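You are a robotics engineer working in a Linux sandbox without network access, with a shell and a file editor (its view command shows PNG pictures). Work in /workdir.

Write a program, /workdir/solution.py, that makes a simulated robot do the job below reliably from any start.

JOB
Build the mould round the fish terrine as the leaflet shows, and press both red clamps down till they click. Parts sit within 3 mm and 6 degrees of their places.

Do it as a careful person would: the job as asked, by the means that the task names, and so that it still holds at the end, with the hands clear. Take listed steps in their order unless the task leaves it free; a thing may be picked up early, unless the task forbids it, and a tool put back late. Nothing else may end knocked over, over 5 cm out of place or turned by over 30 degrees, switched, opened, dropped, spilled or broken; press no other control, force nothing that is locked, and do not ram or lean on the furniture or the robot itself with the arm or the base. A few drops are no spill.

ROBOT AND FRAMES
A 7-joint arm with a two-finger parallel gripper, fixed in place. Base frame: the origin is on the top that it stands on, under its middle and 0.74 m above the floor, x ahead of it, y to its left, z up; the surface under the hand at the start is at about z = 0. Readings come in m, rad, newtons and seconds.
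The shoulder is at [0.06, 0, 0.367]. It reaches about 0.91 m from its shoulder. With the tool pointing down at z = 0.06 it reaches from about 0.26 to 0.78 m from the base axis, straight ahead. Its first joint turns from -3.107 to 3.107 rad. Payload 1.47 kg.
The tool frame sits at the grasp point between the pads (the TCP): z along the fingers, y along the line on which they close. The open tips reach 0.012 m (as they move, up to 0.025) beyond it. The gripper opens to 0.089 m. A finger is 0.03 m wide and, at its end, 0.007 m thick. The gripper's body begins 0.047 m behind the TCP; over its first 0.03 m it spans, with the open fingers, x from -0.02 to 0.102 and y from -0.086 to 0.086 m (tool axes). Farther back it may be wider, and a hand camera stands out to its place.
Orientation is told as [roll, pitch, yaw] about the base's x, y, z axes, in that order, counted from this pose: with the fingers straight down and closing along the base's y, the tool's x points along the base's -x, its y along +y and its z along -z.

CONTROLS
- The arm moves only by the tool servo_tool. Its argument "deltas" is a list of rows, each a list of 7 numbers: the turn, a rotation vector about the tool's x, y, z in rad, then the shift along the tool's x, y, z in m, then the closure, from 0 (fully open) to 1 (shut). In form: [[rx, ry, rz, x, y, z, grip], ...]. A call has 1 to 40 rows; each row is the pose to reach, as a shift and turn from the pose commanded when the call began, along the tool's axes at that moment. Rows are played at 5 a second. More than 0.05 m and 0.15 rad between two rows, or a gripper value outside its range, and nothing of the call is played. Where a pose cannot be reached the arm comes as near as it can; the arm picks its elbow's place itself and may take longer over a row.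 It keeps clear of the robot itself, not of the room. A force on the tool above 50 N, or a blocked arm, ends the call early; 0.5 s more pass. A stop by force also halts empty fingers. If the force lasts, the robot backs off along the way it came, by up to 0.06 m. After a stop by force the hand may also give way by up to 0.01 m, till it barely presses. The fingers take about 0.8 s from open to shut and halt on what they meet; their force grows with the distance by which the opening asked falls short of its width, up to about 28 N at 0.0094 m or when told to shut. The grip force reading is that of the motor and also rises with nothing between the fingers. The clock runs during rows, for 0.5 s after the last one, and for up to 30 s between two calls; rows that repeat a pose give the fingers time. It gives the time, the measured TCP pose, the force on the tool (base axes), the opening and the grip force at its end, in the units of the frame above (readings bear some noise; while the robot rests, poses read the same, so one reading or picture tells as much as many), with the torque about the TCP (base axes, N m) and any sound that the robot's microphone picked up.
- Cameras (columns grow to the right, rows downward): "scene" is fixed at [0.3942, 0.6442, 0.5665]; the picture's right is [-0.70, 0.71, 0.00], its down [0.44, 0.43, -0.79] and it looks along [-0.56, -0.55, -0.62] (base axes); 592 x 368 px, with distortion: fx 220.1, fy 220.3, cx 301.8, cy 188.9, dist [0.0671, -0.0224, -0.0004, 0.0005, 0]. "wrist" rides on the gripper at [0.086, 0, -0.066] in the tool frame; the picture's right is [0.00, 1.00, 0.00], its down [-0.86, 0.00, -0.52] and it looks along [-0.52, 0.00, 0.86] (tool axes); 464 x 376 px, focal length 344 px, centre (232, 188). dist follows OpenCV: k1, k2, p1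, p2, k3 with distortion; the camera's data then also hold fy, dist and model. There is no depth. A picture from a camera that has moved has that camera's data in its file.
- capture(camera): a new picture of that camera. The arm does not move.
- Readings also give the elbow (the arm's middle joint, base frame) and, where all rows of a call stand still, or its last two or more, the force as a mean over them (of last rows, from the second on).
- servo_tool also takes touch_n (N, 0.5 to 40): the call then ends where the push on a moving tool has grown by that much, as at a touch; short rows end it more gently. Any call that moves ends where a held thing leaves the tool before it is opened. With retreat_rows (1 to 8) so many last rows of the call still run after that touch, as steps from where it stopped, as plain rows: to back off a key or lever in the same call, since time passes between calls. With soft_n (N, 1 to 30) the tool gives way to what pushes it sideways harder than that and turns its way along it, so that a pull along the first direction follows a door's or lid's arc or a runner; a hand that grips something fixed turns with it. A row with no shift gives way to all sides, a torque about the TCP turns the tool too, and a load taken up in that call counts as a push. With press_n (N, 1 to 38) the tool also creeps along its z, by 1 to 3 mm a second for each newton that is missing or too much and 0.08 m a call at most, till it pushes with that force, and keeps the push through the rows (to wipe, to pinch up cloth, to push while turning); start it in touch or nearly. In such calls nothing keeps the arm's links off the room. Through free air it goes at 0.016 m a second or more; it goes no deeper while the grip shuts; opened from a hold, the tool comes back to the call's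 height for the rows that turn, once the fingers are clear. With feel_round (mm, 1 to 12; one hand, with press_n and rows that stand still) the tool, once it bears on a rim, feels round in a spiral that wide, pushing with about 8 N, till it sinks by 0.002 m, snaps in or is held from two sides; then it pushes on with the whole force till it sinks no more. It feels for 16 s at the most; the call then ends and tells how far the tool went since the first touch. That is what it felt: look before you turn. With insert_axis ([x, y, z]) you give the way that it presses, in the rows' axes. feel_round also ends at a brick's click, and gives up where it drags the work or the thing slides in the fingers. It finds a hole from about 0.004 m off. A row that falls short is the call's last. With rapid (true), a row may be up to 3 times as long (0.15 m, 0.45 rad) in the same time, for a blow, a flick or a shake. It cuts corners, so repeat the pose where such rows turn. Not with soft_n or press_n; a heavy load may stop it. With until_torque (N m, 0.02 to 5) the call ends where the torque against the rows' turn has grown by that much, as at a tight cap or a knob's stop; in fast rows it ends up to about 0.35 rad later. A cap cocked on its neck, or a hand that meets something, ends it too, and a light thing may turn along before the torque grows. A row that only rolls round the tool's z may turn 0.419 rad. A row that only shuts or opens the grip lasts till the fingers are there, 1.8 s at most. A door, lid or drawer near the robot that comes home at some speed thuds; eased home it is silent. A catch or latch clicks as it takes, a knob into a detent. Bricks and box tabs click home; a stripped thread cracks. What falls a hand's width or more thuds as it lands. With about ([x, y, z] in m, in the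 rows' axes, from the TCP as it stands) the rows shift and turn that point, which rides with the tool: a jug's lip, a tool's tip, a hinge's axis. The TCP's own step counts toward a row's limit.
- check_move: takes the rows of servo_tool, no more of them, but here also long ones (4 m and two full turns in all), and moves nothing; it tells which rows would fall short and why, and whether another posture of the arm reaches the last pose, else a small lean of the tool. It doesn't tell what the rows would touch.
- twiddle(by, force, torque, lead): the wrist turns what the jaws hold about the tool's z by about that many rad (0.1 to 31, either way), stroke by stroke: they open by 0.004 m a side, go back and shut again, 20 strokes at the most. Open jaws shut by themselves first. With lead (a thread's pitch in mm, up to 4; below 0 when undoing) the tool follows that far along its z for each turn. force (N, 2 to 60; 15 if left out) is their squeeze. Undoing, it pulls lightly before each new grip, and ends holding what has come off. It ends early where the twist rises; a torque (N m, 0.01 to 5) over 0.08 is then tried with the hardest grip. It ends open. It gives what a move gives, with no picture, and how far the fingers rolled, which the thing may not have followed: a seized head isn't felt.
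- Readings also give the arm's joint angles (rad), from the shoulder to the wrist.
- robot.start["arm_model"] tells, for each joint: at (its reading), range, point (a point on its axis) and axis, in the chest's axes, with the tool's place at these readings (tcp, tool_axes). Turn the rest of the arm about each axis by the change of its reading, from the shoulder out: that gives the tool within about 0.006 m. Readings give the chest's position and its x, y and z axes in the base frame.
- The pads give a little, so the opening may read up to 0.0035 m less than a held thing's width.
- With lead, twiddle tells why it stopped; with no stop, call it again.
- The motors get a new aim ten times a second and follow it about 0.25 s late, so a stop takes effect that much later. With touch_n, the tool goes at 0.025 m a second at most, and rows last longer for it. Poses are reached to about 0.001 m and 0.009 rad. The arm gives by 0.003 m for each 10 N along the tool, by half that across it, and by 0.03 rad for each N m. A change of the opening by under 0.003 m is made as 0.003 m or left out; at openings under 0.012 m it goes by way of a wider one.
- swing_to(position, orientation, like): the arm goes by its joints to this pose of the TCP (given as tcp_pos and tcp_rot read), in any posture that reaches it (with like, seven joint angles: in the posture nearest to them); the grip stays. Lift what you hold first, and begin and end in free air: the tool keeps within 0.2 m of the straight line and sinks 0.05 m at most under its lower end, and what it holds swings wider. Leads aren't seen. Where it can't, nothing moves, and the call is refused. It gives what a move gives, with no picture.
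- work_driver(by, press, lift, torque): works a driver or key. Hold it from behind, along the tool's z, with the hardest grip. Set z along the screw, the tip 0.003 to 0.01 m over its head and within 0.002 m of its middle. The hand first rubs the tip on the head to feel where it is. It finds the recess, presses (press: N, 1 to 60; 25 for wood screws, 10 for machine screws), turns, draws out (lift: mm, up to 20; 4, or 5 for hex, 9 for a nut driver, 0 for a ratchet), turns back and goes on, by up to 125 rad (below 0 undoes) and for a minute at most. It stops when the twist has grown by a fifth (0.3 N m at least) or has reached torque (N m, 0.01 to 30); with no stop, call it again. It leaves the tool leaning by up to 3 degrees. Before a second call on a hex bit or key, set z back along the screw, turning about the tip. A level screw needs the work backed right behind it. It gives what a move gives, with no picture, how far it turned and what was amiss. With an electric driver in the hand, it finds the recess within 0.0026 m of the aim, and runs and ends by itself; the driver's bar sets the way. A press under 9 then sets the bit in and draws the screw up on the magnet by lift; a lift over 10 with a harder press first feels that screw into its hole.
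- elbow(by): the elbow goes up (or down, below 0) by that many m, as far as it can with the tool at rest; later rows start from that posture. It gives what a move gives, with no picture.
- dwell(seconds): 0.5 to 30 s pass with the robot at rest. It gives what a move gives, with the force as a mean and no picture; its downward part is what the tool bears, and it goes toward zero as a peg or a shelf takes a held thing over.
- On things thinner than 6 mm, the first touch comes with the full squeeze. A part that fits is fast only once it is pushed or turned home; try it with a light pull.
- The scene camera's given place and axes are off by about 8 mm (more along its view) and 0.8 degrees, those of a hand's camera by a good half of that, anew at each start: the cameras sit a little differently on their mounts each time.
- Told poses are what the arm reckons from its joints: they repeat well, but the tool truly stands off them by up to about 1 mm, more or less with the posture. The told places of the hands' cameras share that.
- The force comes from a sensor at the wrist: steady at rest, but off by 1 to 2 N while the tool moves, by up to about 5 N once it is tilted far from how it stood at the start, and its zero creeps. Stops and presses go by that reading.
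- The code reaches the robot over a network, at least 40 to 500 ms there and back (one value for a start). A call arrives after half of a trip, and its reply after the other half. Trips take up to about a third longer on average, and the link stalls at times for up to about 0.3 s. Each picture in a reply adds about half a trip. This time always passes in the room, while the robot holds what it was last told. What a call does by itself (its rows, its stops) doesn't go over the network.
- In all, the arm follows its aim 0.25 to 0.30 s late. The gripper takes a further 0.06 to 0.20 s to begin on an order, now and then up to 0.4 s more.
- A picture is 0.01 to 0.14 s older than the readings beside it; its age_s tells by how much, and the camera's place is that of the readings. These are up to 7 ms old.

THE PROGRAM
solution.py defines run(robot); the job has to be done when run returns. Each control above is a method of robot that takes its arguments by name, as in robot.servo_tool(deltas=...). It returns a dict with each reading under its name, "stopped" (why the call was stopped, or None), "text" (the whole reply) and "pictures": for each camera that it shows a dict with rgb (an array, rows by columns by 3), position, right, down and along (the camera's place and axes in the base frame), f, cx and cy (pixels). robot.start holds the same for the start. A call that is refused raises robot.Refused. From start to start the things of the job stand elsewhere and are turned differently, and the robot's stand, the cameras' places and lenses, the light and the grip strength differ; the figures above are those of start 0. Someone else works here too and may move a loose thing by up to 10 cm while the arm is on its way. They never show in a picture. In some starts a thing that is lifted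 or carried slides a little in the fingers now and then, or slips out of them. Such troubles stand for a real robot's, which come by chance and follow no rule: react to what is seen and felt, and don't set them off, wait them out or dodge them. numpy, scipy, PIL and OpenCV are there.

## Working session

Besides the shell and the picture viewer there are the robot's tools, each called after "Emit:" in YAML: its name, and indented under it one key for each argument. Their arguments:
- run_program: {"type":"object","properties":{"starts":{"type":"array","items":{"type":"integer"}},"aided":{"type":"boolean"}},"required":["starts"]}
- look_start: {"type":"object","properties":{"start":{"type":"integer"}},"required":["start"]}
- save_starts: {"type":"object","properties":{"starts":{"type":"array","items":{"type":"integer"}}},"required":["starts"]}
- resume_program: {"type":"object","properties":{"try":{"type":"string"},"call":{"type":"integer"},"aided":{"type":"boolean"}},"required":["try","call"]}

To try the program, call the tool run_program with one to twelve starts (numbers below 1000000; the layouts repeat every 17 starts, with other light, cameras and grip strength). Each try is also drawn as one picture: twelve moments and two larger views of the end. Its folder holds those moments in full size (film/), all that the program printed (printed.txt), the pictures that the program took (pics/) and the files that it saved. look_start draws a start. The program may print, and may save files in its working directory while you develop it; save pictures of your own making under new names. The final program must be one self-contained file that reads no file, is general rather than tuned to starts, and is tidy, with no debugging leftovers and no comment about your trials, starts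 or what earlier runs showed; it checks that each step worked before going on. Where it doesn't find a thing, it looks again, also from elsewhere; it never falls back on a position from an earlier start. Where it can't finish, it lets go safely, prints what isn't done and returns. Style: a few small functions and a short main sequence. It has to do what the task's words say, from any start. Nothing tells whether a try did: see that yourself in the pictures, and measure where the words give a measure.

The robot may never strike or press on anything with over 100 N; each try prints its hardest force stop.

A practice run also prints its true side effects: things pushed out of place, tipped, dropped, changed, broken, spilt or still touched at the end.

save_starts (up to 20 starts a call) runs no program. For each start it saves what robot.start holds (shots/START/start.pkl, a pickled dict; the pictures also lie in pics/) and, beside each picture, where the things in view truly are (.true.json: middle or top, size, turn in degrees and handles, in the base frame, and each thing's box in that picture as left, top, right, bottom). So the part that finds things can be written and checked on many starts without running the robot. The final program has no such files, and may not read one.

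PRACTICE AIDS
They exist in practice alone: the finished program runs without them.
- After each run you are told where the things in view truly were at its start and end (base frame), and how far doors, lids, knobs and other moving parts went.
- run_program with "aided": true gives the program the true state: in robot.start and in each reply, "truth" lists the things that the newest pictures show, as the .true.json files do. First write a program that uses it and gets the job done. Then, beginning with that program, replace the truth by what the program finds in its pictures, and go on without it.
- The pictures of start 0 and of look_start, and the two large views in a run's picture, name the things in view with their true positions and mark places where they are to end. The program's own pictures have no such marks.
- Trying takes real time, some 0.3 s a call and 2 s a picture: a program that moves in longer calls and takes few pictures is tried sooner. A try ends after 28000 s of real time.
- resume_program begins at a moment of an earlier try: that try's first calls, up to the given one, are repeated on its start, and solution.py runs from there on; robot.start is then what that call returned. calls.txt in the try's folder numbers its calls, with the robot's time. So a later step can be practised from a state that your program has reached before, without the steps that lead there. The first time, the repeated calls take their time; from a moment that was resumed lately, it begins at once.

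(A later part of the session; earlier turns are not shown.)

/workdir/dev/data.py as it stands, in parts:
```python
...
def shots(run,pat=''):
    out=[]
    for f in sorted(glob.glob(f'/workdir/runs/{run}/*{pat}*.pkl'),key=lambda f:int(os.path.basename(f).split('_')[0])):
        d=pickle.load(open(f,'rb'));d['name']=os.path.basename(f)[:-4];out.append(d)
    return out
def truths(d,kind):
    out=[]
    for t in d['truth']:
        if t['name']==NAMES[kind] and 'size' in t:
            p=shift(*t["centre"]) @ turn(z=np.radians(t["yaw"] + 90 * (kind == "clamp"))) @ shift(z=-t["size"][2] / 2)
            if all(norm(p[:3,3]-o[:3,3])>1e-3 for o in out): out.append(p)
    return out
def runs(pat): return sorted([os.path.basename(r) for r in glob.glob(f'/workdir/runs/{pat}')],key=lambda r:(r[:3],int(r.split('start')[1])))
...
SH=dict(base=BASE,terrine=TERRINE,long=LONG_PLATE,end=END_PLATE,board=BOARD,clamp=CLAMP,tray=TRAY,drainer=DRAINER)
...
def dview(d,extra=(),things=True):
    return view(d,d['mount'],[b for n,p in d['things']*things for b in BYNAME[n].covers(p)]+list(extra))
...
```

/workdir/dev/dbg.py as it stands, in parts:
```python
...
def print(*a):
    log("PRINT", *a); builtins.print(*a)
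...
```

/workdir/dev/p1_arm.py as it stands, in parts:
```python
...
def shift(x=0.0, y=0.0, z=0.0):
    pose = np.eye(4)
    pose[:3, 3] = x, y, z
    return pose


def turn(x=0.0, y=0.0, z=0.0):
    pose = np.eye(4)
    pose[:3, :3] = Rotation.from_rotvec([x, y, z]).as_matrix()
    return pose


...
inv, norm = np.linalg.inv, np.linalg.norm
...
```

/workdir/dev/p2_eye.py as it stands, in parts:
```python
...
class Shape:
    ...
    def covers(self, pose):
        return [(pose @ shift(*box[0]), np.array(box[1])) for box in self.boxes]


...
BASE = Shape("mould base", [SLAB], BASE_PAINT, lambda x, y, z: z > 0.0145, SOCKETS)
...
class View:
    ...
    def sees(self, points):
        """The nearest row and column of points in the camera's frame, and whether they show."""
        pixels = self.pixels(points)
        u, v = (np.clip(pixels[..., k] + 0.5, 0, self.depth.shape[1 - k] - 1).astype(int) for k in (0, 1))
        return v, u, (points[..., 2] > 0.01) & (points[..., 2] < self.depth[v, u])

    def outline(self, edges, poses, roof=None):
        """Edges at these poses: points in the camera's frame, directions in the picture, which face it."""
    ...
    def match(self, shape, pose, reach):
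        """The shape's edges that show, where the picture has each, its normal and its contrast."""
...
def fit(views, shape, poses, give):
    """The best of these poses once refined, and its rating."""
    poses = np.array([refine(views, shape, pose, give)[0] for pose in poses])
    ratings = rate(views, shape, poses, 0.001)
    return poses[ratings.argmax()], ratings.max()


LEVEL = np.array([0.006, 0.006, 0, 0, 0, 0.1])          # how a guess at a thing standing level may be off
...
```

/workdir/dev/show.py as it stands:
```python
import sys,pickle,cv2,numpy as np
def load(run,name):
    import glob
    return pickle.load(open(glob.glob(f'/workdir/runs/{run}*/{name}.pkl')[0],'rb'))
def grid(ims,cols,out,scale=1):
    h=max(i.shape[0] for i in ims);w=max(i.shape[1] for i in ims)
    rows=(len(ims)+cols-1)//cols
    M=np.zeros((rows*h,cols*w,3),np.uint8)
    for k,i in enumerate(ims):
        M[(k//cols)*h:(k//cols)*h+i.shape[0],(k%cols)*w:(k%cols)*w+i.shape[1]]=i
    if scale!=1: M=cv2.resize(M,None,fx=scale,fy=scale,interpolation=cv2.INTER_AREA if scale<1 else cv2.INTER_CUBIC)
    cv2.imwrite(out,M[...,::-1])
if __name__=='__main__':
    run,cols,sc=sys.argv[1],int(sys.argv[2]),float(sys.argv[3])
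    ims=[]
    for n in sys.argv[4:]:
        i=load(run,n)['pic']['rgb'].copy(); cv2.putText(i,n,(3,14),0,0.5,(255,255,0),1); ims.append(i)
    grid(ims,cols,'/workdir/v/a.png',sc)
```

Emit:
run_program:
  starts: [63,64,65,66,67,68,69,70,71,72,73,74]

```text
start 63: the program ran to its end; ended at 655 s after 339 calls; force stops 0; side effects: none; picture: runs/042_start63/film.png
truly, at the start (base frame, m): mould base middle [0.367, -0.309, 0.016], turned 95.0 degrees; long side plate middle [0.667, -0.292, 0.037], turned -174.0 degrees; end plate middle [0.718, -0.215, 0.037], turned -174.0 degrees; long side plate middle [0.674, -0.364, 0.037], turned -174.0 degrees; end plate middle [0.602, -0.226, 0.037], turned -174.0 degrees; fish terrine middle [0.15, -0.225, 0.029], turned 180.0 degrees; pressing board middle [0.15, -0.301, 0.022], turned 180.0 degrees; bridge clamp middle [0.15, -0.363, 0.051], turned -90.0 degrees; bridge clamp middle [0.15, -0.415, 0.051], turned -90.0 degrees; terrine tray middle [0.15, -0.313, 0.009], turned 180.0 degrees
truly, at the end (base frame, m): mould base middle [0.367, -0.309, 0.016], turned 95.0 degrees; long side plate middle [0.398, -0.307, 0.049], turned 94.0 degrees; end plate middle [0.373, -0.394, 0.049], turned -176.0 degrees; long side plate middle [0.336, -0.312, 0.049], turned 94.0 degrees; pressing board middle [0.367, -0.31, 0.094], turned -85.0 degrees; bridge clamp middle [0.371, -0.359, 0.063], turned -85.0 degrees; terrine mould leaflet middle [0.536, -0.583, 0.133], turned 179.0 degrees; terrine tray middle [0.15, -0.313, 0.009], turned 180.0 degrees; plate drainer middle [0.667, -0.292, 0.01], turned -174.0 degrees

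start 64: the program ran to its end; ended at 826 s after 396 calls; force stops 0; side effects: none; picture: runs/042_start64/film.png
truly, at the start (base frame, m): mould base middle [0.374, 0.042, 0.016], turned 127.0 degrees; long side plate middle [0.592, 0.162, 0.037], turned -136.0 degrees; end plate middle [0.583, 0.254, 0.037], turned -136.0 degrees; long side plate middle [0.642, 0.111, 0.037], turned -136.0 degrees; end plate middle [0.5, 0.173, 0.037], turned -136.0 degrees; fish terrine middle [0.17, -0.142, 0.029], turned -139.0 degrees; pressing board middle [0.22, -0.199, 0.022], turned -139.0 degrees; bridge clamp middle [0.26, -0.246, 0.051], turned -49.0 degrees; bridge clamp middle [0.295, -0.285, 0.051], turned -49.0 degrees; plate drainer middle [0.592, 0.162, 0.01], turned -136.0 degrees
truly, at the end (base frame, m): mould base middle [0.374, 0.042, 0.016], turned 127.0 degrees; long side plate middle [0.398, 0.061, 0.049], turned -53.0 degrees; end plate middle [0.424, -0.025, 0.049], turned -143.0 degrees; long side plate middle [0.349, 0.024, 0.049], turned -53.0 degrees; end plate middle [0.323, 0.109, 0.049], turned -143.0 degrees; pressing board middle [0.374, 0.042, 0.094], turned -53.0 degrees; bridge clamp middle [0.344, 0.082, 0.063], turned -53.0 degrees; bridge clamp middle [0.404, 0.002, 0.063], turned -53.0 degrees; terrine mould leaflet middle [0.593, -0.239, 0.133], turned -135.0 degrees; plate drainer middle [0.591, 0.163, 0.01], turned -136.0 degrees; terrine tray middle [0.254, -0.239, 0.009], turned -139.0 degrees

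start 65: the program ran to its end; ended at 806 s after 413 calls; force stops 0; side effects: none; picture: runs/042_start65/film.png
truly, at the start (base frame, m): mould base middle [0.512, 0.058, 0.016], turned 159.0 degrees; long side plate middle [0.707, 0.261, 0.037], turned -129.0 degrees; end plate middle [0.688, 0.351, 0.037], turned -129.0 degrees; long side plate middle [0.763, 0.215, 0.037], turned -129.0 degrees; end plate middle [0.615, 0.261, 0.037], turned -129.0 degrees; fish terrine middle [0.265, -0.053, 0.029], turned -135.0 degrees; pressing board middle [0.319, -0.107, 0.022], turned -135.0 degrees; bridge clamp middle [0.362, -0.15, 0.051], turned -45.0 degrees; bridge clamp middle [0.399, -0.187, 0.051], turned -45.0 degrees
truly, at the end (base frame, m): mould base middle [0.512, 0.058, 0.016], turned 159.0 degrees; long side plate middle [0.524, 0.087, 0.049], turned 159.0 degrees; end plate middle [0.592, 0.028, 0.049], turned -110.0 degrees; long side plate middle [0.502, 0.029, 0.049], turned -21.0 degrees; end plate middle [0.434, 0.087, 0.049], turned -110.0 degrees; fish terrine middle [0.513, 0.057, 0.051], turned 160.0 degrees; pressing board middle [0.513, 0.058, 0.094], turned -21.0 degrees; bridge clamp middle [0.559, 0.041, 0.063], turned -21.0 degrees; bridge clamp middle [0.466, 0.076, 0.063], turned -21.0 degrees; terrine mould leaflet middle [0.687, -0.121, 0.133], turned -134.0 degrees; plate drainer middle [0.707, 0.261, 0.01], turned -129.0 degrees; terrine tray middle [0.327, -0.115, 0.009], turned -135.0 degrees

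start 66: the program ran to its end; ended at 1667 s after 776 calls; force stops 0; side effects: none; picture: runs/042_start66/film.png
truly, at the start (base frame, m): mould base middle [0.287, -0.016, 0.016], turned 126.0 degrees; long side plate middle [0.535, 0.087, 0.037], turned -136.0 degrees; end plate middle [0.528, 0.179, 0.037], turned -136.0 degrees; long side plate middle [0.585, 0.035, 0.037], turned -136.0 degrees; end plate middle [0.444, 0.098, 0.037], turned -136.0 degrees; fish terrine middle [0.13, -0.187, 0.029], turned -135.0 degrees; pressing board middle [0.184, -0.241, 0.022], turned -135.0 degrees; bridge clamp middle [0.227, -0.284, 0.051], turned -45.0 degrees; bridge clamp middle [0.264, -0.321, 0.051], turned -45.0 degrees; terrine mould leaflet middle [0.551, -0.251, 0.133], turned -134.0 degrees; terrine tray middle [0.192, -0.249, 0.009], turned -135.0 degrees; plate drainer middle [0.535, 0.087, 0.01], turned -136.0 degrees
truly, at the end (base frame, m): mould base middle [0.287, -0.016, 0.016], turned 126.0 degrees; long side plate middle [0.535, 0.087, 0.037], turned -136.0 degrees; end plate middle [0.528, 0.179, 0.037], turned -136.0 degrees; long side plate middle [0.585, 0.035, 0.037], turned -136.0 degrees; end plate middle [0.444, 0.098, 0.037], turned -136.0 degrees; fish terrine middle [0.128, -0.178, 0.029], turned -135.0 degrees; pressing board middle [0.184, -0.24, 0.022], turned -135.0 degrees; bridge clamp middle [0.226, -0.283, 0.051], turned -45.0 degrees; bridge clamp middle [0.263, -0.32, 0.051], turned -45.0 degrees; terrine tray middle [0.192, -0.249, 0.009], turned -135.0 degrees
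the base is not where it was; trying again
the base is not where it was; trying again
the base is not where it was; trying again
the base is not where it was; trying again
the base is not where it was; trying again
the base is not where it was; trying again
the base is not where it was; trying again
the base is not where it was; trying again
the base is not where it was; trying again
the base is not where it was; trying again
the base is not where it was; trying again
the base is not where it was; trying again
the base is not where it was; trying again
the base is not where it was; trying again
Stopped: the terrine does not come to sit in its place. Not done: install terrine, install long plate, install long plate, install end plate, install end plate, install pressing board, install clamp, install clamp, fasten clamp, fasten clamp

start 67: the program ran to its end; ended at 1279 s after 576 calls; force stops 0; side effects: none; picture: runs/042_start67/film.png
truly, at the start (base frame, m): mould base middle [0.277, 0.414, 0.016], turned -17.0 degrees; long side plate middle [0.329, 0.671, 0.037], turned -97.0 degrees; end plate middle [0.265, 0.737, 0.037], turned -97.0 degrees; long side plate middle [0.401, 0.661, 0.037], turned -97.0 degrees; end plate middle [0.25, 0.622, 0.037], turned -97.0 degrees; fish terrine middle [0.225, 0.15, 0.029], turned -90.0 degrees; pressing board middle [0.301, 0.15, 0.022], turned -90.0 degrees; bridge clamp middle [0.363, 0.15, 0.051], turned 0.0 degrees; bridge clamp middle [0.415, 0.15, 0.051], turned 0.0 degrees; plate drainer middle [0.329, 0.671, 0.01], turned -97.0 degrees; terrine tray middle [0.313, 0.15, 0.009], turned -90.0 degrees
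truly, at the end (base frame, m): mould base middle [0.277, 0.414, 0.016], turned -17.0 degrees; long side plate middle [0.286, 0.444, 0.049], turned -17.0 degrees; end plate middle [0.358, 0.389, 0.049], turned 73.0 degrees; long side plate middle [0.268, 0.384, 0.049], turned -17.0 degrees; end plate middle [0.196, 0.438, 0.049], turned -107.0 degrees; fish terrine middle [0.277, 0.414, 0.051], turned -16.0 degrees; pressing board middle [0.278, 0.414, 0.094], turned 163.0 degrees; bridge clamp middle [0.325, 0.4, 0.063], turned -17.0 degrees; bridge clamp middle [0.229, 0.428, 0.063], turned -17.0 degrees; terrine mould leaflet middle [0.574, 0.374, 0.133], turned -90.0 degrees; terrine tray middle [0.313, 0.15, 0.009], turned -90.0 degrees; plate drainer middle [0.329, 0.671, 0.01], turned -97.0 degrees
the long plate slipped out; trying again
the end plate slipped out; trying again
the pressing board slipped out; trying again

start 68: the program ran to its end; ended at 902 s after 382 calls; force stops 0; side effects: none; picture: runs/042_start68/film.png
truly, at the start (base frame, m): mould base middle [0.338, -0.028, 0.016], turned -141.0 degrees; long side plate middle [0.549, 0.131, 0.037], turned -135.0 degrees; end plate middle [0.538, 0.223, 0.037], turned -135.0 degrees; long side plate middle [0.6, 0.08, 0.037], turned -135.0 degrees; end plate middle [0.457, 0.141, 0.037], turned -135.0 degrees; fish terrine middle [0.124, -0.194, 0.029], turned -135.0 degrees; pressing board middle [0.178, -0.248, 0.022], turned -135.0 degrees; bridge clamp middle [0.221, -0.292, 0.051], turned -45.0 degrees; bridge clamp middle [0.258, -0.328, 0.051], turned -45.0 degrees; plate drainer middle [0.549, 0.131, 0.01], turned -135.0 degrees; terrine mould leaflet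 middle [0.549, -0.272, 0.133], turned -135.0 degrees
truly, at the end (base frame, m): mould base middle [0.338, -0.028, 0.016], turned -141.0 degrees; long side plate middle [0.358, -0.052, 0.049], turned -142.0 degrees; end plate middle [0.272, -0.08, 0.049], turned 129.0 degrees; long side plate middle [0.319, -0.003, 0.049], turned -141.0 degrees; end plate middle [0.404, 0.025, 0.049], turned 129.0 degrees; fish terrine middle [0.34, -0.027, 0.051], turned -141.0 degrees; pressing board middle [0.338, -0.028, 0.094], turned -141.0 degrees; bridge clamp middle [0.377, 0.003, 0.063], turned 39.0 degrees; bridge clamp middle [0.299, -0.059, 0.063], turned 39.0 degrees; terrine mould leaflet middle [0.549, -0.272, 0.133], turned -135.0 degrees; terrine tray middle [0.186, -0.257, 0.009], turned -135.0 degrees; plate drainer middle [0.549, 0.131, 0.01], turned -135.0 degrees
the long plate slipped out; trying again

start 69: the program ran to its end; ended at 710 s after 340 calls; force stops 0; side effects: none; picture: runs/042_start69/film.png
truly, at the start (base frame, m): mould base middle [0.396, -0.205, 0.016], turned -94.0 degrees; long side plate middle [0.654, -0.333, 0.037], turned 174.0 degrees; end plate middle [0.72, -0.268, 0.037], turned 174.0 degrees; long side plate middle [0.646, -0.404, 0.037], turned 174.0 degrees; end plate middle [0.604, -0.255, 0.037], turned 174.0 degrees; fish terrine middle [0.15, -0.225, 0.029], turned 180.0 degrees; pressing board middle [0.15, -0.301, 0.022], turned 180.0 degrees; bridge clamp middle [0.15, -0.363, 0.051], turned -90.0 degrees; bridge clamp middle [0.15, -0.415, 0.051], turned -90.0 degrees
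truly, at the end (base frame, m): mould base middle [0.396, -0.205, 0.016], turned -94.0 degrees; long side plate middle [0.427, -0.208, 0.049], turned -94.0 degrees; end plate middle [0.39, -0.289, 0.049], turned 175.0 degrees; long side plate middle [0.365, -0.203, 0.049], turned -94.0 degrees; end plate middle [0.403, -0.121, 0.049], turned 176.0 degrees; pressing board middle [0.396, -0.205, 0.094], turned -94.0 degrees; bridge clamp middle [0.392, -0.255, 0.063], turned -94.0 degrees; bridge clamp middle [0.4, -0.155, 0.063], turned -94.0 degrees; terrine tray middle [0.15, -0.313, 0.009], turned 180.0 degrees; terrine mould leaflet middle [0.413, -0.584, 0.133], turned 179.0 degrees; plate drainer middle [0.654, -0.333, 0.01], turned 174.0 degrees

start 70: the program ran to its end; ended at 882 s after 455 calls; force stops 0; side effects: none; picture: runs/042_start70/film.png
truly, at the start (base frame, m): mould base middle [0.433, -0.172, 0.016], turned 174.0 degrees; long side plate middle [0.69, -0.293, 0.037], turned 180.0 degrees; end plate middle [0.748, -0.221, 0.037], turned 180.0 degrees; long side plate middle [0.69, -0.365, 0.037], turned 180.0 degrees; end plate middle [0.632, -0.221, 0.037], turned 180.0 degrees; fish terrine middle [0.156, -0.221, 0.029], turned -179.0 degrees; pressing board middle [0.157, -0.297, 0.022], turned -179.0 degrees; bridge clamp middle [0.158, -0.358, 0.051], turned -89.0 degrees; bridge clamp middle [0.159, -0.41, 0.051], turned -89.0 degrees; terrine mould leaflet middle [0.477, -0.568, 0.133], turned 179.0 degrees; terrine tray middle [0.157, -0.309, 0.009], turned -179.0 degrees; plate drainer middle [0.69, -0.293, 0.01], turned 180.0 degrees
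truly, at the end (base frame, m): mould base middle [0.433, -0.172, 0.016], turned 174.0 degrees; long side plate middle [0.436, -0.141, 0.049], turned 174.0 degrees; end plate middle [0.516, -0.181, 0.049], turned -96.0 degrees; long side plate middle [0.43, -0.203, 0.049], turned 174.0 degrees; end plate middle [0.349, -0.163, 0.049], turned -96.0 degrees; fish terrine middle [0.432, -0.173, 0.051], turned 174.0 degrees; pressing board middle [0.433, -0.174, 0.094], turned 174.0 degrees; bridge clamp middle [0.383, -0.167, 0.063], turned -6.0 degrees; bridge clamp middle [0.483, -0.178, 0.064], turned -6.0 degrees; plate drainer middle [0.69, -0.293, 0.01], turned 180.0 degrees; terrine mould leaflet middle [0.477, -0.568, 0.133], turned 179.0 degrees
the long plate slipped out; trying again
the clamp slipped out; trying again

start 71: the program ran to its end; ended at 1276 s after 542 calls; force stops 0; side effects: none; picture: runs/042_start71/film.png
truly, at the start (base frame, m): mould base middle [0.213, 0.364, 0.016], turned 157.0 degrees; long side plate middle [0.259, 0.627, 0.037], turned -101.0 degrees; end plate middle [0.199, 0.697, 0.037], turned -101.0 degrees; long side plate middle [0.33, 0.613, 0.037], turned -101.0 degrees; end plate middle [0.178, 0.583, 0.037], turned -101.0 degrees; fish terrine middle [0.172, 0.108, 0.029], turned -89.0 degrees; pressing board middle [0.248, 0.108, 0.022], turned -89.0 degrees; bridge clamp middle [0.309, 0.109, 0.051], turned 1.0 degrees; bridge clamp middle [0.361, 0.109, 0.051], turned 1.0 degrees; plate drainer middle [0.259, 0.627, 0.01], turned -101.0 degrees; terrine mould leaflet middle [0.527, 0.288, 0.133], turned -90.0 degrees; terrine tray middle [0.26, 0.108, 0.009], turned -89.0 degrees
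truly, at the end (base frame, m): mould base middle [0.213, 0.364, 0.016], turned 157.0 degrees; long side plate middle [0.226, 0.393, 0.049], turned -23.0 degrees; end plate middle [0.29, 0.331, 0.049], turned -113.0 degrees; long side plate middle [0.201, 0.336, 0.049], turned -24.0 degrees; end plate middle [0.136, 0.398, 0.049], turned -113.0 degrees; fish terrine middle [0.213, 0.365, 0.051], turned -23.0 degrees; pressing board middle [0.213, 0.364, 0.094], turned 157.0 degrees; bridge clamp middle [0.167, 0.384, 0.063], turned -23.0 degrees; bridge clamp middle [0.259, 0.344, 0.063], turned -23.0 degrees; terrine mould leaflet middle [0.532, 0.289, 0.133], turned -89.0 degrees; terrine tray middle [0.302, 0.107, 0.009], turned -90.0 degrees; plate drainer middle [0.259, 0.627, 0.01], turned -101.0 degrees
the long plate slipped out; trying again
the end plate slipped out; trying again
the end plate slipped out; trying again

start 72: the program ran to its end; ended at 755 s after 366 calls; force stops 0; side effects: none; picture: runs/042_start72/film.png
truly, at the start (base frame, m): mould base middle [0.41, 0.077, 0.016], turned 119.0 degrees; long side plate middle [0.619, 0.218, 0.037], turned -134.0 degrees; end plate middle [0.607, 0.31, 0.037], turned -134.0 degrees; long side plate middle [0.67, 0.168, 0.037], turned -134.0 degrees; end plate middle [0.526, 0.226, 0.037], turned -134.0 degrees; fish terrine middle [0.194, -0.053, 0.029], turned -135.0 degrees; pressing board middle [0.248, -0.107, 0.022], turned -135.0 degrees; bridge clamp middle [0.292, -0.15, 0.051], turned -45.0 degrees; bridge clamp middle [0.328, -0.187, 0.051], turned -45.0 degrees; terrine mould leaflet middle [0.658, -0.084, 0.133], turned -134.0 degrees; terrine tray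 middle [0.257, -0.115, 0.009], turned -135.0 degrees
truly, at the end (base frame, m): mould base middle [0.41, 0.077, 0.016], turned 119.0 degrees; long side plate middle [0.437, 0.092, 0.049], turned -61.0 degrees; end plate middle [0.452, 0.003, 0.049], turned -151.0 degrees; long side plate middle [0.383, 0.062, 0.049], turned -61.0 degrees; end plate middle [0.37, 0.15, 0.049], turned -151.0 degrees; pressing board middle [0.41, 0.076, 0.094], turned -61.0 degrees; bridge clamp middle [0.435, 0.033, 0.063], turned -61.0 degrees; bridge clamp middle [0.386, 0.12, 0.063], turned -61.0 degrees; terrine mould leaflet middle [0.658, -0.084, 0.133], turned -134.0 degrees; terrine tray middle [0.272, -0.134, 0.009], turned -135.0 degrees; plate drainer middle [0.619, 0.218, 0.01], turned -134.0 degrees

start 73: the program ran to its end; ended at 938 s after 397 calls; force stops 0; side effects: none; picture: runs/042_start73/film.png
truly, at the start (base frame, m): mould base middle [0.334, 0.003, 0.016], turned -29.0 degrees; long side plate middle [0.562, 0.117, 0.037], turned -135.0 degrees; end plate middle [0.551, 0.209, 0.037], turned -135.0 degrees; long side plate middle [0.613, 0.066, 0.037], turned -135.0 degrees; end plate middle [0.47, 0.126, 0.037], turned -135.0 degrees; fish terrine middle [0.145, -0.175, 0.029], turned -136.0 degrees; pressing board middle [0.198, -0.23, 0.022], turned -136.0 degrees; bridge clamp middle [0.241, -0.274, 0.051], turned -46.0 degrees; bridge clamp middle [0.278, -0.311, 0.051], turned -46.0 degrees; terrine mould leaflet middle [0.521, -0.282, 0.133], turned -135.0 degrees; terrine tray middle [0.207, -0.238, 0.009], turned -136.0 degrees; plate drainer middle [0.562, 0.117, 0.01], turned -135.0 degrees
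truly, at the end (base frame, m): mould base middle [0.334, 0.003, 0.016], turned -29.0 degrees; long side plate middle [0.349, 0.03, 0.049], turned 151.0 degrees; end plate middle [0.408, -0.037, 0.049], turned -119.0 degrees; long side plate middle [0.319, -0.024, 0.049], turned 151.0 degrees; end plate middle [0.26, 0.044, 0.049], turned -119.0 degrees; pressing board middle [0.334, 0.003, 0.094], turned -29.0 degrees; bridge clamp middle [0.291, 0.028, 0.063], turned -29.0 degrees; bridge clamp middle [0.378, -0.021, 0.063], turned -29.0 degrees; terrine mould leaflet middle [0.521, -0.282, 0.133], turned -135.0 degrees; plate drainer middle [0.562, 0.117, 0.01], turned -135.0 degrees; terrine tray middle [0.21, -0.244, 0.009], turned -136.0 degrees

start 74: the program ran to its end; ended at 726 s after 370 calls; force stops 0; side effects: none; picture: runs/042_start74/film.png
truly, at the start (base frame, m): mould base middle [0.384, -0.005, 0.016], turned -13.0 degrees; long side plate middle [0.602, 0.157, 0.037], turned -131.0 degrees; end plate middle [0.586, 0.248, 0.037], turned -131.0 degrees; long side plate middle [0.656, 0.109, 0.037], turned -131.0 degrees; end plate middle [0.51, 0.16, 0.037], turned -131.0 degrees; fish terrine middle [0.158, -0.156, 0.029], turned -133.0 degrees; pressing board middle [0.213, -0.208, 0.022], turned -133.0 degrees; bridge clamp middle [0.257, -0.251, 0.051], turned -43.0 degrees; bridge clamp middle [0.295, -0.286, 0.051], turned -43.0 degrees; plate drainer middle [0.602, 0.157, 0.01], turned -131.0 degrees
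truly, at the end (base frame, m): mould base middle [0.384, -0.005, 0.016], turned -13.0 degrees; long side plate middle [0.391, 0.025, 0.049], turned 167.0 degrees; end plate middle [0.466, -0.023, 0.049], turned -102.0 degrees; long side plate middle [0.378, -0.035, 0.049], turned 167.0 degrees; end plate middle [0.302, 0.013, 0.049], turned -103.0 degrees; pressing board middle [0.384, -0.004, 0.094], turned -13.0 degrees; bridge clamp middle [0.335, 0.006, 0.063], turned -13.0 degrees; bridge clamp middle [0.433, -0.016, 0.063], turned -13.0 degrees; terrine mould leaflet middle [0.608, -0.203, 0.133], turned -132.0 degrees; plate drainer middle [0.602, 0.157, 0.01], turned -131.0 degrees; terrine tray middle [0.252, -0.247, 0.009], turned -134.0 degrees
```

```bash
cd /workdir; ls runs/042_start66/pics | head -80 | tr '\n' ' '; cat dev/pics.py; tail -42 runs/042_start70/calls.txt | tr '\n' ';'
```

```text
000_scene.json 000_scene.png 000_wrist.json 000_wrist.png 003_wrist.json 003_wrist.png 005_wrist.json 005_wrist.png 008_wrist.json 008_wrist.png 010_wrist.json 010_wrist.png 013_wrist.json 013_wrist.png 015_wrist.json 015_wrist.png 018_wrist.json 018_wrist.png 020_wrist.json 020_wrist.png 022_wrist.json 022_wrist.png 025_wrist.json 025_wrist.png 027_wrist.json 027_wrist.png 029_wrist.json 029_wrist.png 032_wrist.json 032_wrist.png 034_wrist.json 034_wrist.png 036_wrist.json 036_wrist.png 039_wrist.json 039_wrist.png 041_wrist.json 041_wrist.png 045_wrist.json 045_wrist.png 047_wrist.json 047_wrist.png 050_wrist.json 050_wrist.png 052_wrist.json 052_wrist.png 054_wrist.json 054_wrist.png 057_wrist.json 057_wrist.png 067_wrist.json 067_wrist.png 069_wrist.json 069_wrist.png 074_wrist.json 074_wrist.png 083_wrist.json 083_wrist.png 095_wrist.json 095_wrist.png 097_wrist.json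 097_wrist.png 099_wrist.json 099_wrist.png 102_wrist.json 102_wrist.png 104_wrist.json 104_wrist.png 106_wrist.json 106_wrist.png 109_wrist.json 109_wrist.png 111_wrist.json 111_wrist.png 113_wrist.json 113_wrist.png 115_wrist.json 115_wrist.png 117_wrist.json 117_wrist.png import sys; sys.path.insert(0,'/workdir/dev')
from data import *
cols,sc=int(sys.argv[1]),float(sys.argv[2]); ims=[]
for a in sys.argv[3:]:
    run,ns=a.split(':')
    for n in ns.split(','):
        d=shot(run,int(n)); i=d['pic']['rgb'].copy(); cv2.putText(i,run[4:]+' '+d['name'],(3,14),0,0.5,(255,255,0),1); ims.append(i)
grid(ims,cols,'/workdir/v/a.png',sc)
414 813.9 s servo_tool;415 820.2 s swing_to;416 820.3 s capture;417 822.4 s swing_to;418 822.5 s capture;419 824.7 s swing_to;420 824.7 s capture;421 826.9 s swing_to;422 827.0 s capture;423 829.1 s swing_to;424 829.2 s capture;425 831.4 s swing_to;426 831.4 s capture;427 834.2 s servo_tool;428 836.0 s swing_to;429 838.0 s servo_tool;430 839.4 s servo_tool;431 840.7 s servo_tool;432 843.3 s servo_tool;433 845.9 s servo_tool;434 847.5 s servo_tool;435 849.5 s servo_tool;436 855.4 s swing_to;437 855.5 s capture;438 857.7 s swing_to;439 857.8 s capture;440 859.9 s swing_to;441 860.0 s capture;442 862.2 s swing_to;443 862.2 s capture;444 864.4 s swing_to;445 864.5 s capture;446 866.6 s swing_to;447 866.7 s capture;448 868.7 s servo_tool;449 870.6 s swing_to;450 872.6 s servo_tool;451 874.0 s servo_tool;452 875.3 s servo_tool;453 877.9 s servo_tool;454 879.5 s servo_tool;455 881.5 s servo_tool;
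```

View /workdir/runs/042_start70/film.png

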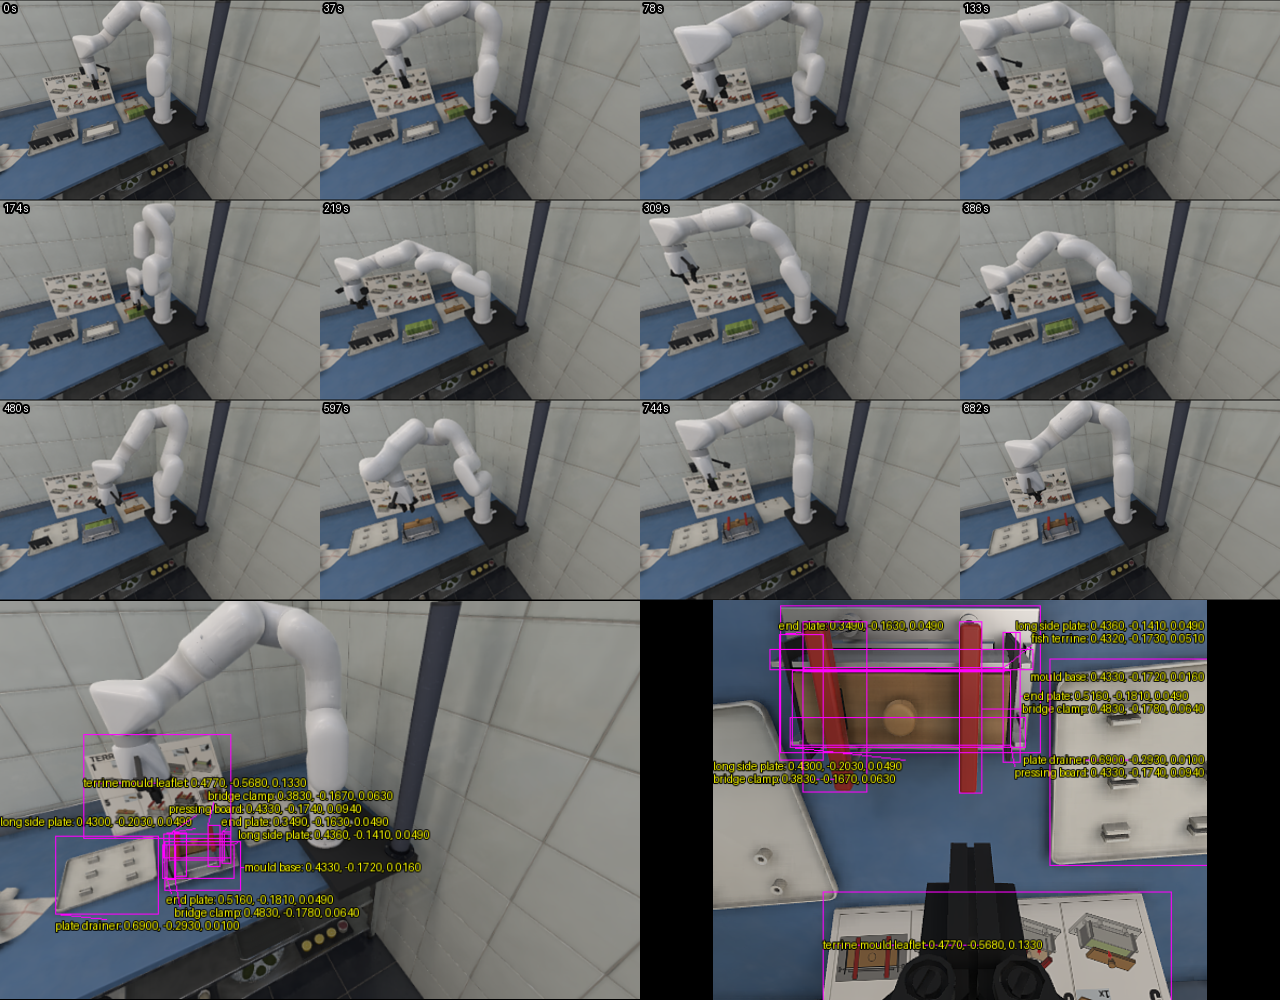

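```bash
cd /workdir; awk '$1>=290 && $1<=415 {printf "%s:%d:%s ", $1,$2,substr($4,1,2)}' runs/042_start70/calls.txt; echo; cat > dev/pics2.py <<'EOF'
import sys; sys.path.insert(0,'/workdir/dev')
from data import *
cols,sc,run=int(sys.argv[1]),float(sys.argv[2]),sys.argv[3]; ims=[]
fs=sorted(glob.glob(f'/workdir/runs/{run}/pics/*_wrist.png'))
for n in sys.argv[4].split(','):
    f=fs[int(n)]; i=cv2.imread(f)[...,::-1].copy(); cv2.putText(i,n+' '+os.path.basename(f)[:3],(3,18),0,0.7,(255,255,0),2); ims.append(i)
grid(ims,cols,'/workdir/v/a.png',sc)
EOF
ls runs/042_start70/pics/*_wrist.png | wc -l; python dev/pics2.py 4 0.8 042_start66 24,25,26,27,28,29,30,31
```

```text
290:586:se 291:587:se 292:588:ca 293:589:se 294:591:se 295:593:se 296:594:se 297:596:se 298:598:se 299:598:ca 300:602:se 301:602:ca 302:604:se 303:606:se 304:612:ch 305:616:sw 306:618:se 307:620:se 308:620:ca 309:624:se 310:624:ca 311:627:se 312:629:se 313:631:se 314:631:ca 315:634:se 316:636:se 317:639:se 318:640:se 319:645:se 320:645:ca 321:646:se 322:648:se 323:648:ca 324:650:se 325:652:se 326:654:se 327:656:se 328:658:se 329:660:se 330:660:ca 331:663:se 332:663:ca 333:666:se 334:668:se 335:673:ch 336:676:sw 337:678:se 338:681:se 339:681:ca 340:684:se 341:684:ca 342:688:se 343:690:se 344:692:se 345:692:ca 346:695:se 347:697:se 348:700:se 349:701:se 350:706:se 351:706:ca 352:708:se 353:710:se 354:710:ca 355:711:se 356:713:se 357:715:se 358:717:se 359:719:se 360:725:sw 361:725:ca 362:727:sw 363:727:ca 364:729:sw 365:729:ca 366:731:sw 367:731:ca 368:734:sw 369:734:ca 370:736:sw 371:736:ca 372:743:sw 373:743:ca 374:745:sw 375:746:ca 376:748:sw 377:748:ca 378:750:sw 379:750:ca 380:752:sw 381:752:ca 382:754:sw 383:755:ca 384:763:se 385:766:ch 386:768:sw 387:770:se 388:772:se 389:772:ca 390:776:se 391:776:ca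 392:779:se 393:781:se 394:782:se 395:782:ca 396:785:se 397:787:se 398:790:se 399:791:se 400:792:se 401:792:ca 402:793:se 403:795:se 404:795:ca 405:797:se 406:799:se 407:800:se 408:802:se 409:804:se 410:806:se 411:806:ca 412:810:se 413:810:ca 414:813:se 415:820:sw 
136
```

View /workdir/v/a.png

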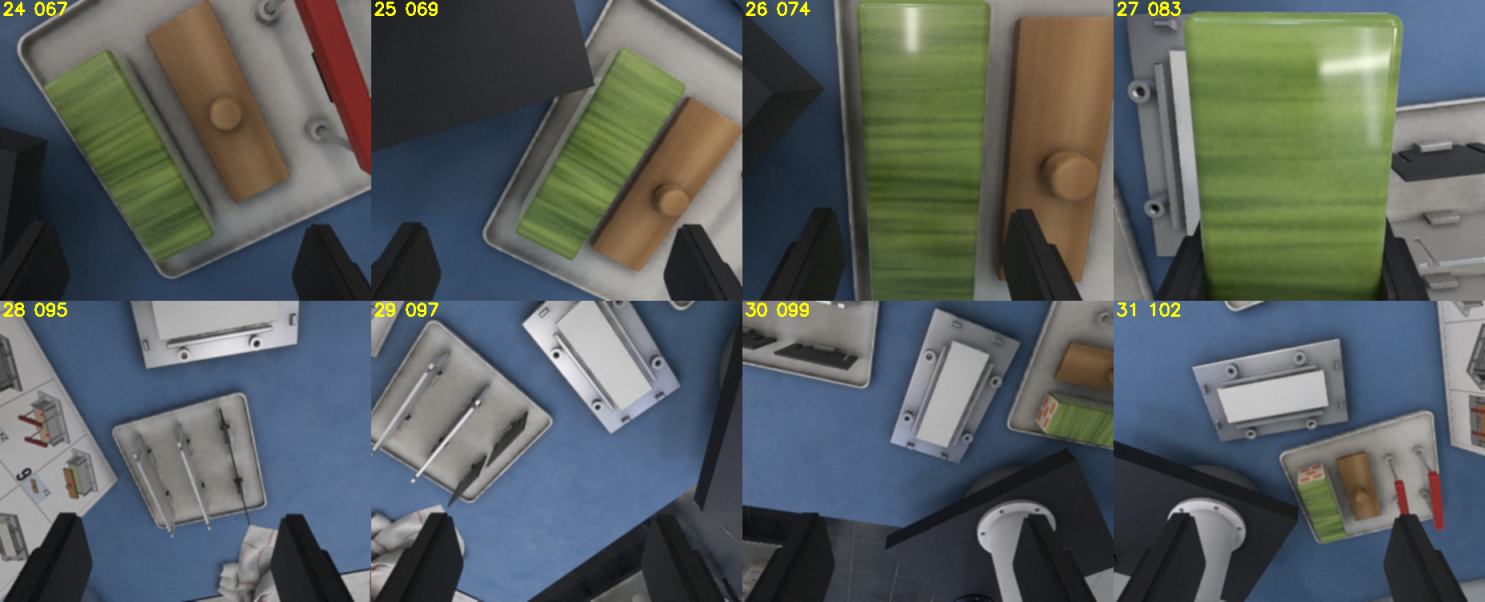

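```bash
cd /workdir; cat > solution.py <<'EOF'
def run(robot):
    print(robot.start["text"])
    print([(t["name"], t["centre"], t["tilt"]) for t in robot.capture(camera="scene")["truth"] if "clamp" in t["name"]])
EOF
grep -h "fit mould base" runs/041_*/log.txt runs/036_*/log.txt | awk '{print $5, $6}' | sort -k2 -n | head -30 | tr '\n' ';'
```

```text
6 0.27;6 0.29;6 0.3;6 0.31;1 0.32;6 0.32;6 0.34;6 0.34;6 0.34;1 0.35;6 0.35;6 0.35;6 0.35;6 0.35;6 0.36;6 0.37;6 0.38;6 0.38;6 0.38;6 0.39;6 0.4;6 0.4;6 0.4;6 0.42;6 0.42;1 0.43;6 0.43;6 0.44;6 0.45;6 0.45;
```

Emit:
resume_program:
  try: "042_start70"
  call: 356
  aided: true

```text
start 70: the program ran to its end; ended at 714 s after 1 calls; force stops 0; side effects: none; picture: runs/043_start70/film.png
truly, at the start (base frame, m): mould base middle [0.433, -0.172, 0.016], turned 174.0 degrees; long side plate middle [0.69, -0.293, 0.037], turned 180.0 degrees; end plate middle [0.748, -0.221, 0.037], turned 180.0 degrees; long side plate middle [0.69, -0.365, 0.037], turned 180.0 degrees; end plate middle [0.632, -0.221, 0.037], turned 180.0 degrees; fish terrine middle [0.156, -0.221, 0.029], turned -179.0 degrees; pressing board middle [0.157, -0.297, 0.022], turned -179.0 degrees; bridge clamp middle [0.158, -0.358, 0.051], turned -89.0 degrees; bridge clamp middle [0.159, -0.41, 0.051], turned -89.0 degrees; terrine mould leaflet middle [0.477, -0.568, 0.133], turned 179.0 degrees; terrine tray middle [0.157, -0.309, 0.009], turned -179.0 degrees; plate drainer middle [0.69, -0.293, 0.01], turned 180.0 degrees
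truly, at the end (base frame, m): mould base middle [0.433, -0.172, 0.016], turned 174.0 degrees; long side plate middle [0.436, -0.141, 0.049], turned 174.0 degrees; end plate middle [0.516, -0.181, 0.049], turned -96.0 degrees; long side plate middle [0.43, -0.203, 0.049], turned 174.0 degrees; end plate middle [0.349, -0.163, 0.049], turned -96.0 degrees; fish terrine middle [0.432, -0.173, 0.051], turned 174.0 degrees; pressing board middle [0.433, -0.174, 0.094], turned 174.0 degrees; bridge clamp middle [0.383, -0.167, 0.064], turned -6.0 degrees; bridge clamp middle [0.484, -0.178, 0.063], turned -6.0 degrees; plate drainer middle [0.69, -0.293, 0.01], turned 180.0 degrees; terrine tray middle [0.157, -0.309, 0.009], turned -179.0 degrees; terrine mould leaflet middle [0.477, -0.568, 0.133], turned 179.0 degrees
t: 713.9
tcp_pos: [0.4822, -0.1774, 0.1337]
tcp_rot: [-0.002, 0.002, -1.679]
contact_force: [0.2, 0.6, 0.1]
torque: [-0.09, 0.06, -0.01]
opening: 0.0
gripper_force: 20.9
joint angles: [-0.496, 0.3, 0.094, 2.29, -0.051, 0.555, -1.826]
elbow: [0.182, -0.061, 0.6311]
joints allow a turn about the tool's z of: [5.585, -1.92]
chest position: [0.0001, 0.0001, 0.3669]
chest axes: [[1.0, 0.0, 0.0], [0.0, 1.0, 0.0], [0.0, 0.0, 1.0]]
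stopped in row 3: the force on the tool changed by as much as was asked; the commanded pose now lies on the row's line, as far along as the tool got
[('bridge clamp', [0.383, -0.167, 0.064], 0), ('bridge clamp', [0.484, -0.178, 0.063], 1)]
```

```bash
cd /workdir; sed -n 40,60p dev/data.py; cat > dev/t_base.py <<'EOF'
import sys; sys.path.insert(0,'/workdir/dev')
from data import *
from multiprocessing import Pool
def parts(views,shape,pose):
    hits=n=hid=p=m=0
    for v in views:
        pts,along,facing=v.outline(shape.edges,pose[None],shape.roof); vv,u,shows=v.sees(pts)
        d=np.rint(np.arctan2(along[...,1],along[...,0])*12/np.pi).astype(int)%12
        reach=1.5+0.001*v.focus/np.maximum(pts[...,2],.1)
        hits+=(np.maximum(0,1-v.distance[d,vv,u]/reach)*(facing&shows)).sum(); n+=(facing&shows).sum()
    return hits/max(n,1),n
def job(r):
    rng=np.random.default_rng(1); out=[]
    S=shots(r); groups=[]
    for i,d in enumerate(S):
        kind=d['name'].split('_')[1]; tb=truths(d,'base')
        if d['name'].endswith('put') and d['opening']<0.06 and d['tool'][2,3]<0.26:
            t=truths(d,kind)
            if t: groups.append(('put '+kind,[d],SH[kind].covers(min(t,key=lambda p:norm(p[:2,3]-d['tool'][:2,3])+abs(p[2,3]-d['tool'][2,3]+.06)))))
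    groups.append(('round',S[-6:],[]))
    for tag,ds,extra in groups:
        vs=[dview(d,extra) for d in ds]; base=ds[0]['base']
        for k in range(3):
            a,dist=rng.uniform(0,6.28),rng.uniform(0.015,0.1)
            b=base if k==0 else shift(dist*np.cos(a),dist*np.sin(a))@base@turn(z=rng.uniform(-.2,.2))
            if sum(len(v.match(BASE,b,2)[0]) for v in vs)<=30: out.append((r,ds[0]['name'],tag,k>0,-1,-1,0)); continue
            pose,rating=fit(vs,BASE,[b],LEVEL/3)
            out.append((r,ds[0]['name'],tag,k>0,rating,*parts(vs,BASE,pose)))
    return out
if __name__=='__main__':
    R=[x for o in Pool(6).map(job,runs('041_*')+runs('036_*')) for x in o]
    pickle.dump(R,open('/tmp/base.pkl','wb'))
    for tag in sorted({x[2] for x in R}):
        for moved in (False,True):
            A=np.array([x[4:] for x in R if x[2]==tag and x[3]==moved]); ok=A[:,0]>=0
            q=(0,2,10,50) if not moved else (50,90,98,100)
            print(tag,moved,len(A),'blind',(~ok).sum(),'rating',np.percentile(A[ok,0],q).round(2),'edges',np.percentile(A[ok,1],q).round(2),'n',np.percentile(A[ok,2],(0,50)))
EOF
OMP_NUM_THREADS=1 python dev/t_base.py
```

```text
def one(run,n): return shots(run,f'{n:02d}_')[0] if False else [d for d in shots(run) if int(d['name'].split('_')[0])==n][0]
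def shot(run,n):
    f=glob.glob(f'/workdir/runs/{run}/{n:02d}_*.pkl')[0];d=pickle.load(open(f,'rb'));d['name']=os.path.basename(f)[:-4];return d
put board False 47 blind 0 rating [0.49 0.52 0.59 0.7 ] edges [0.8  0.81 0.84 0.88] n [49. 51.]
put board True 94 blind 58 rating [0.02 0.04 0.11 0.21] edges [0.08 0.18 0.28 0.38] n [31. 43.]
put clamp False 90 blind 10 rating [0.43 0.46 0.49 0.73] edges [0.72 0.78 0.82 0.87] n [39. 51.]
put clamp True 180 blind 78 rating [0.02 0.06 0.14 0.16] edges [0.07 0.24 0.44 0.64] n [30. 53.]
put end False 91 blind 2 rating [0.5  0.59 0.64 0.74] edges [0.68 0.75 0.82 0.9 ] n [43. 54.]
put end True 182 blind 89 rating [0.02 0.08 0.15 0.25] edges [0.09 0.22 0.42 0.55] n [27. 52.]
put long False 93 blind 0 rating [0.56 0.58 0.67 0.72] edges [0.69 0.71 0.74 0.79] n [43. 74.]
put long True 186 blind 17 rating [0.01 0.05 0.1  0.39] edges [0.05 0.12 0.17 0.41] n [31. 53.]
put terrine False 53 blind 41 rating [0.33 0.35 0.44 0.61] edges [0.71 0.72 0.77 0.82] n [34.  44.5]
put terrine True 106 blind 94 rating [0.   0.01 0.05 0.06] edges [0.01 0.08 0.09 0.09] n [32. 36.]
round False 22 blind 0 rating [0.38 0.41 0.48 0.61] edges [0.75 0.75 0.76 0.79] n [153. 272.]
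round True 44 blind 0 rating [0.01 0.03 0.05 0.11] edges [0.04 0.1  0.18 0.26] n [ 66. 279.]
```

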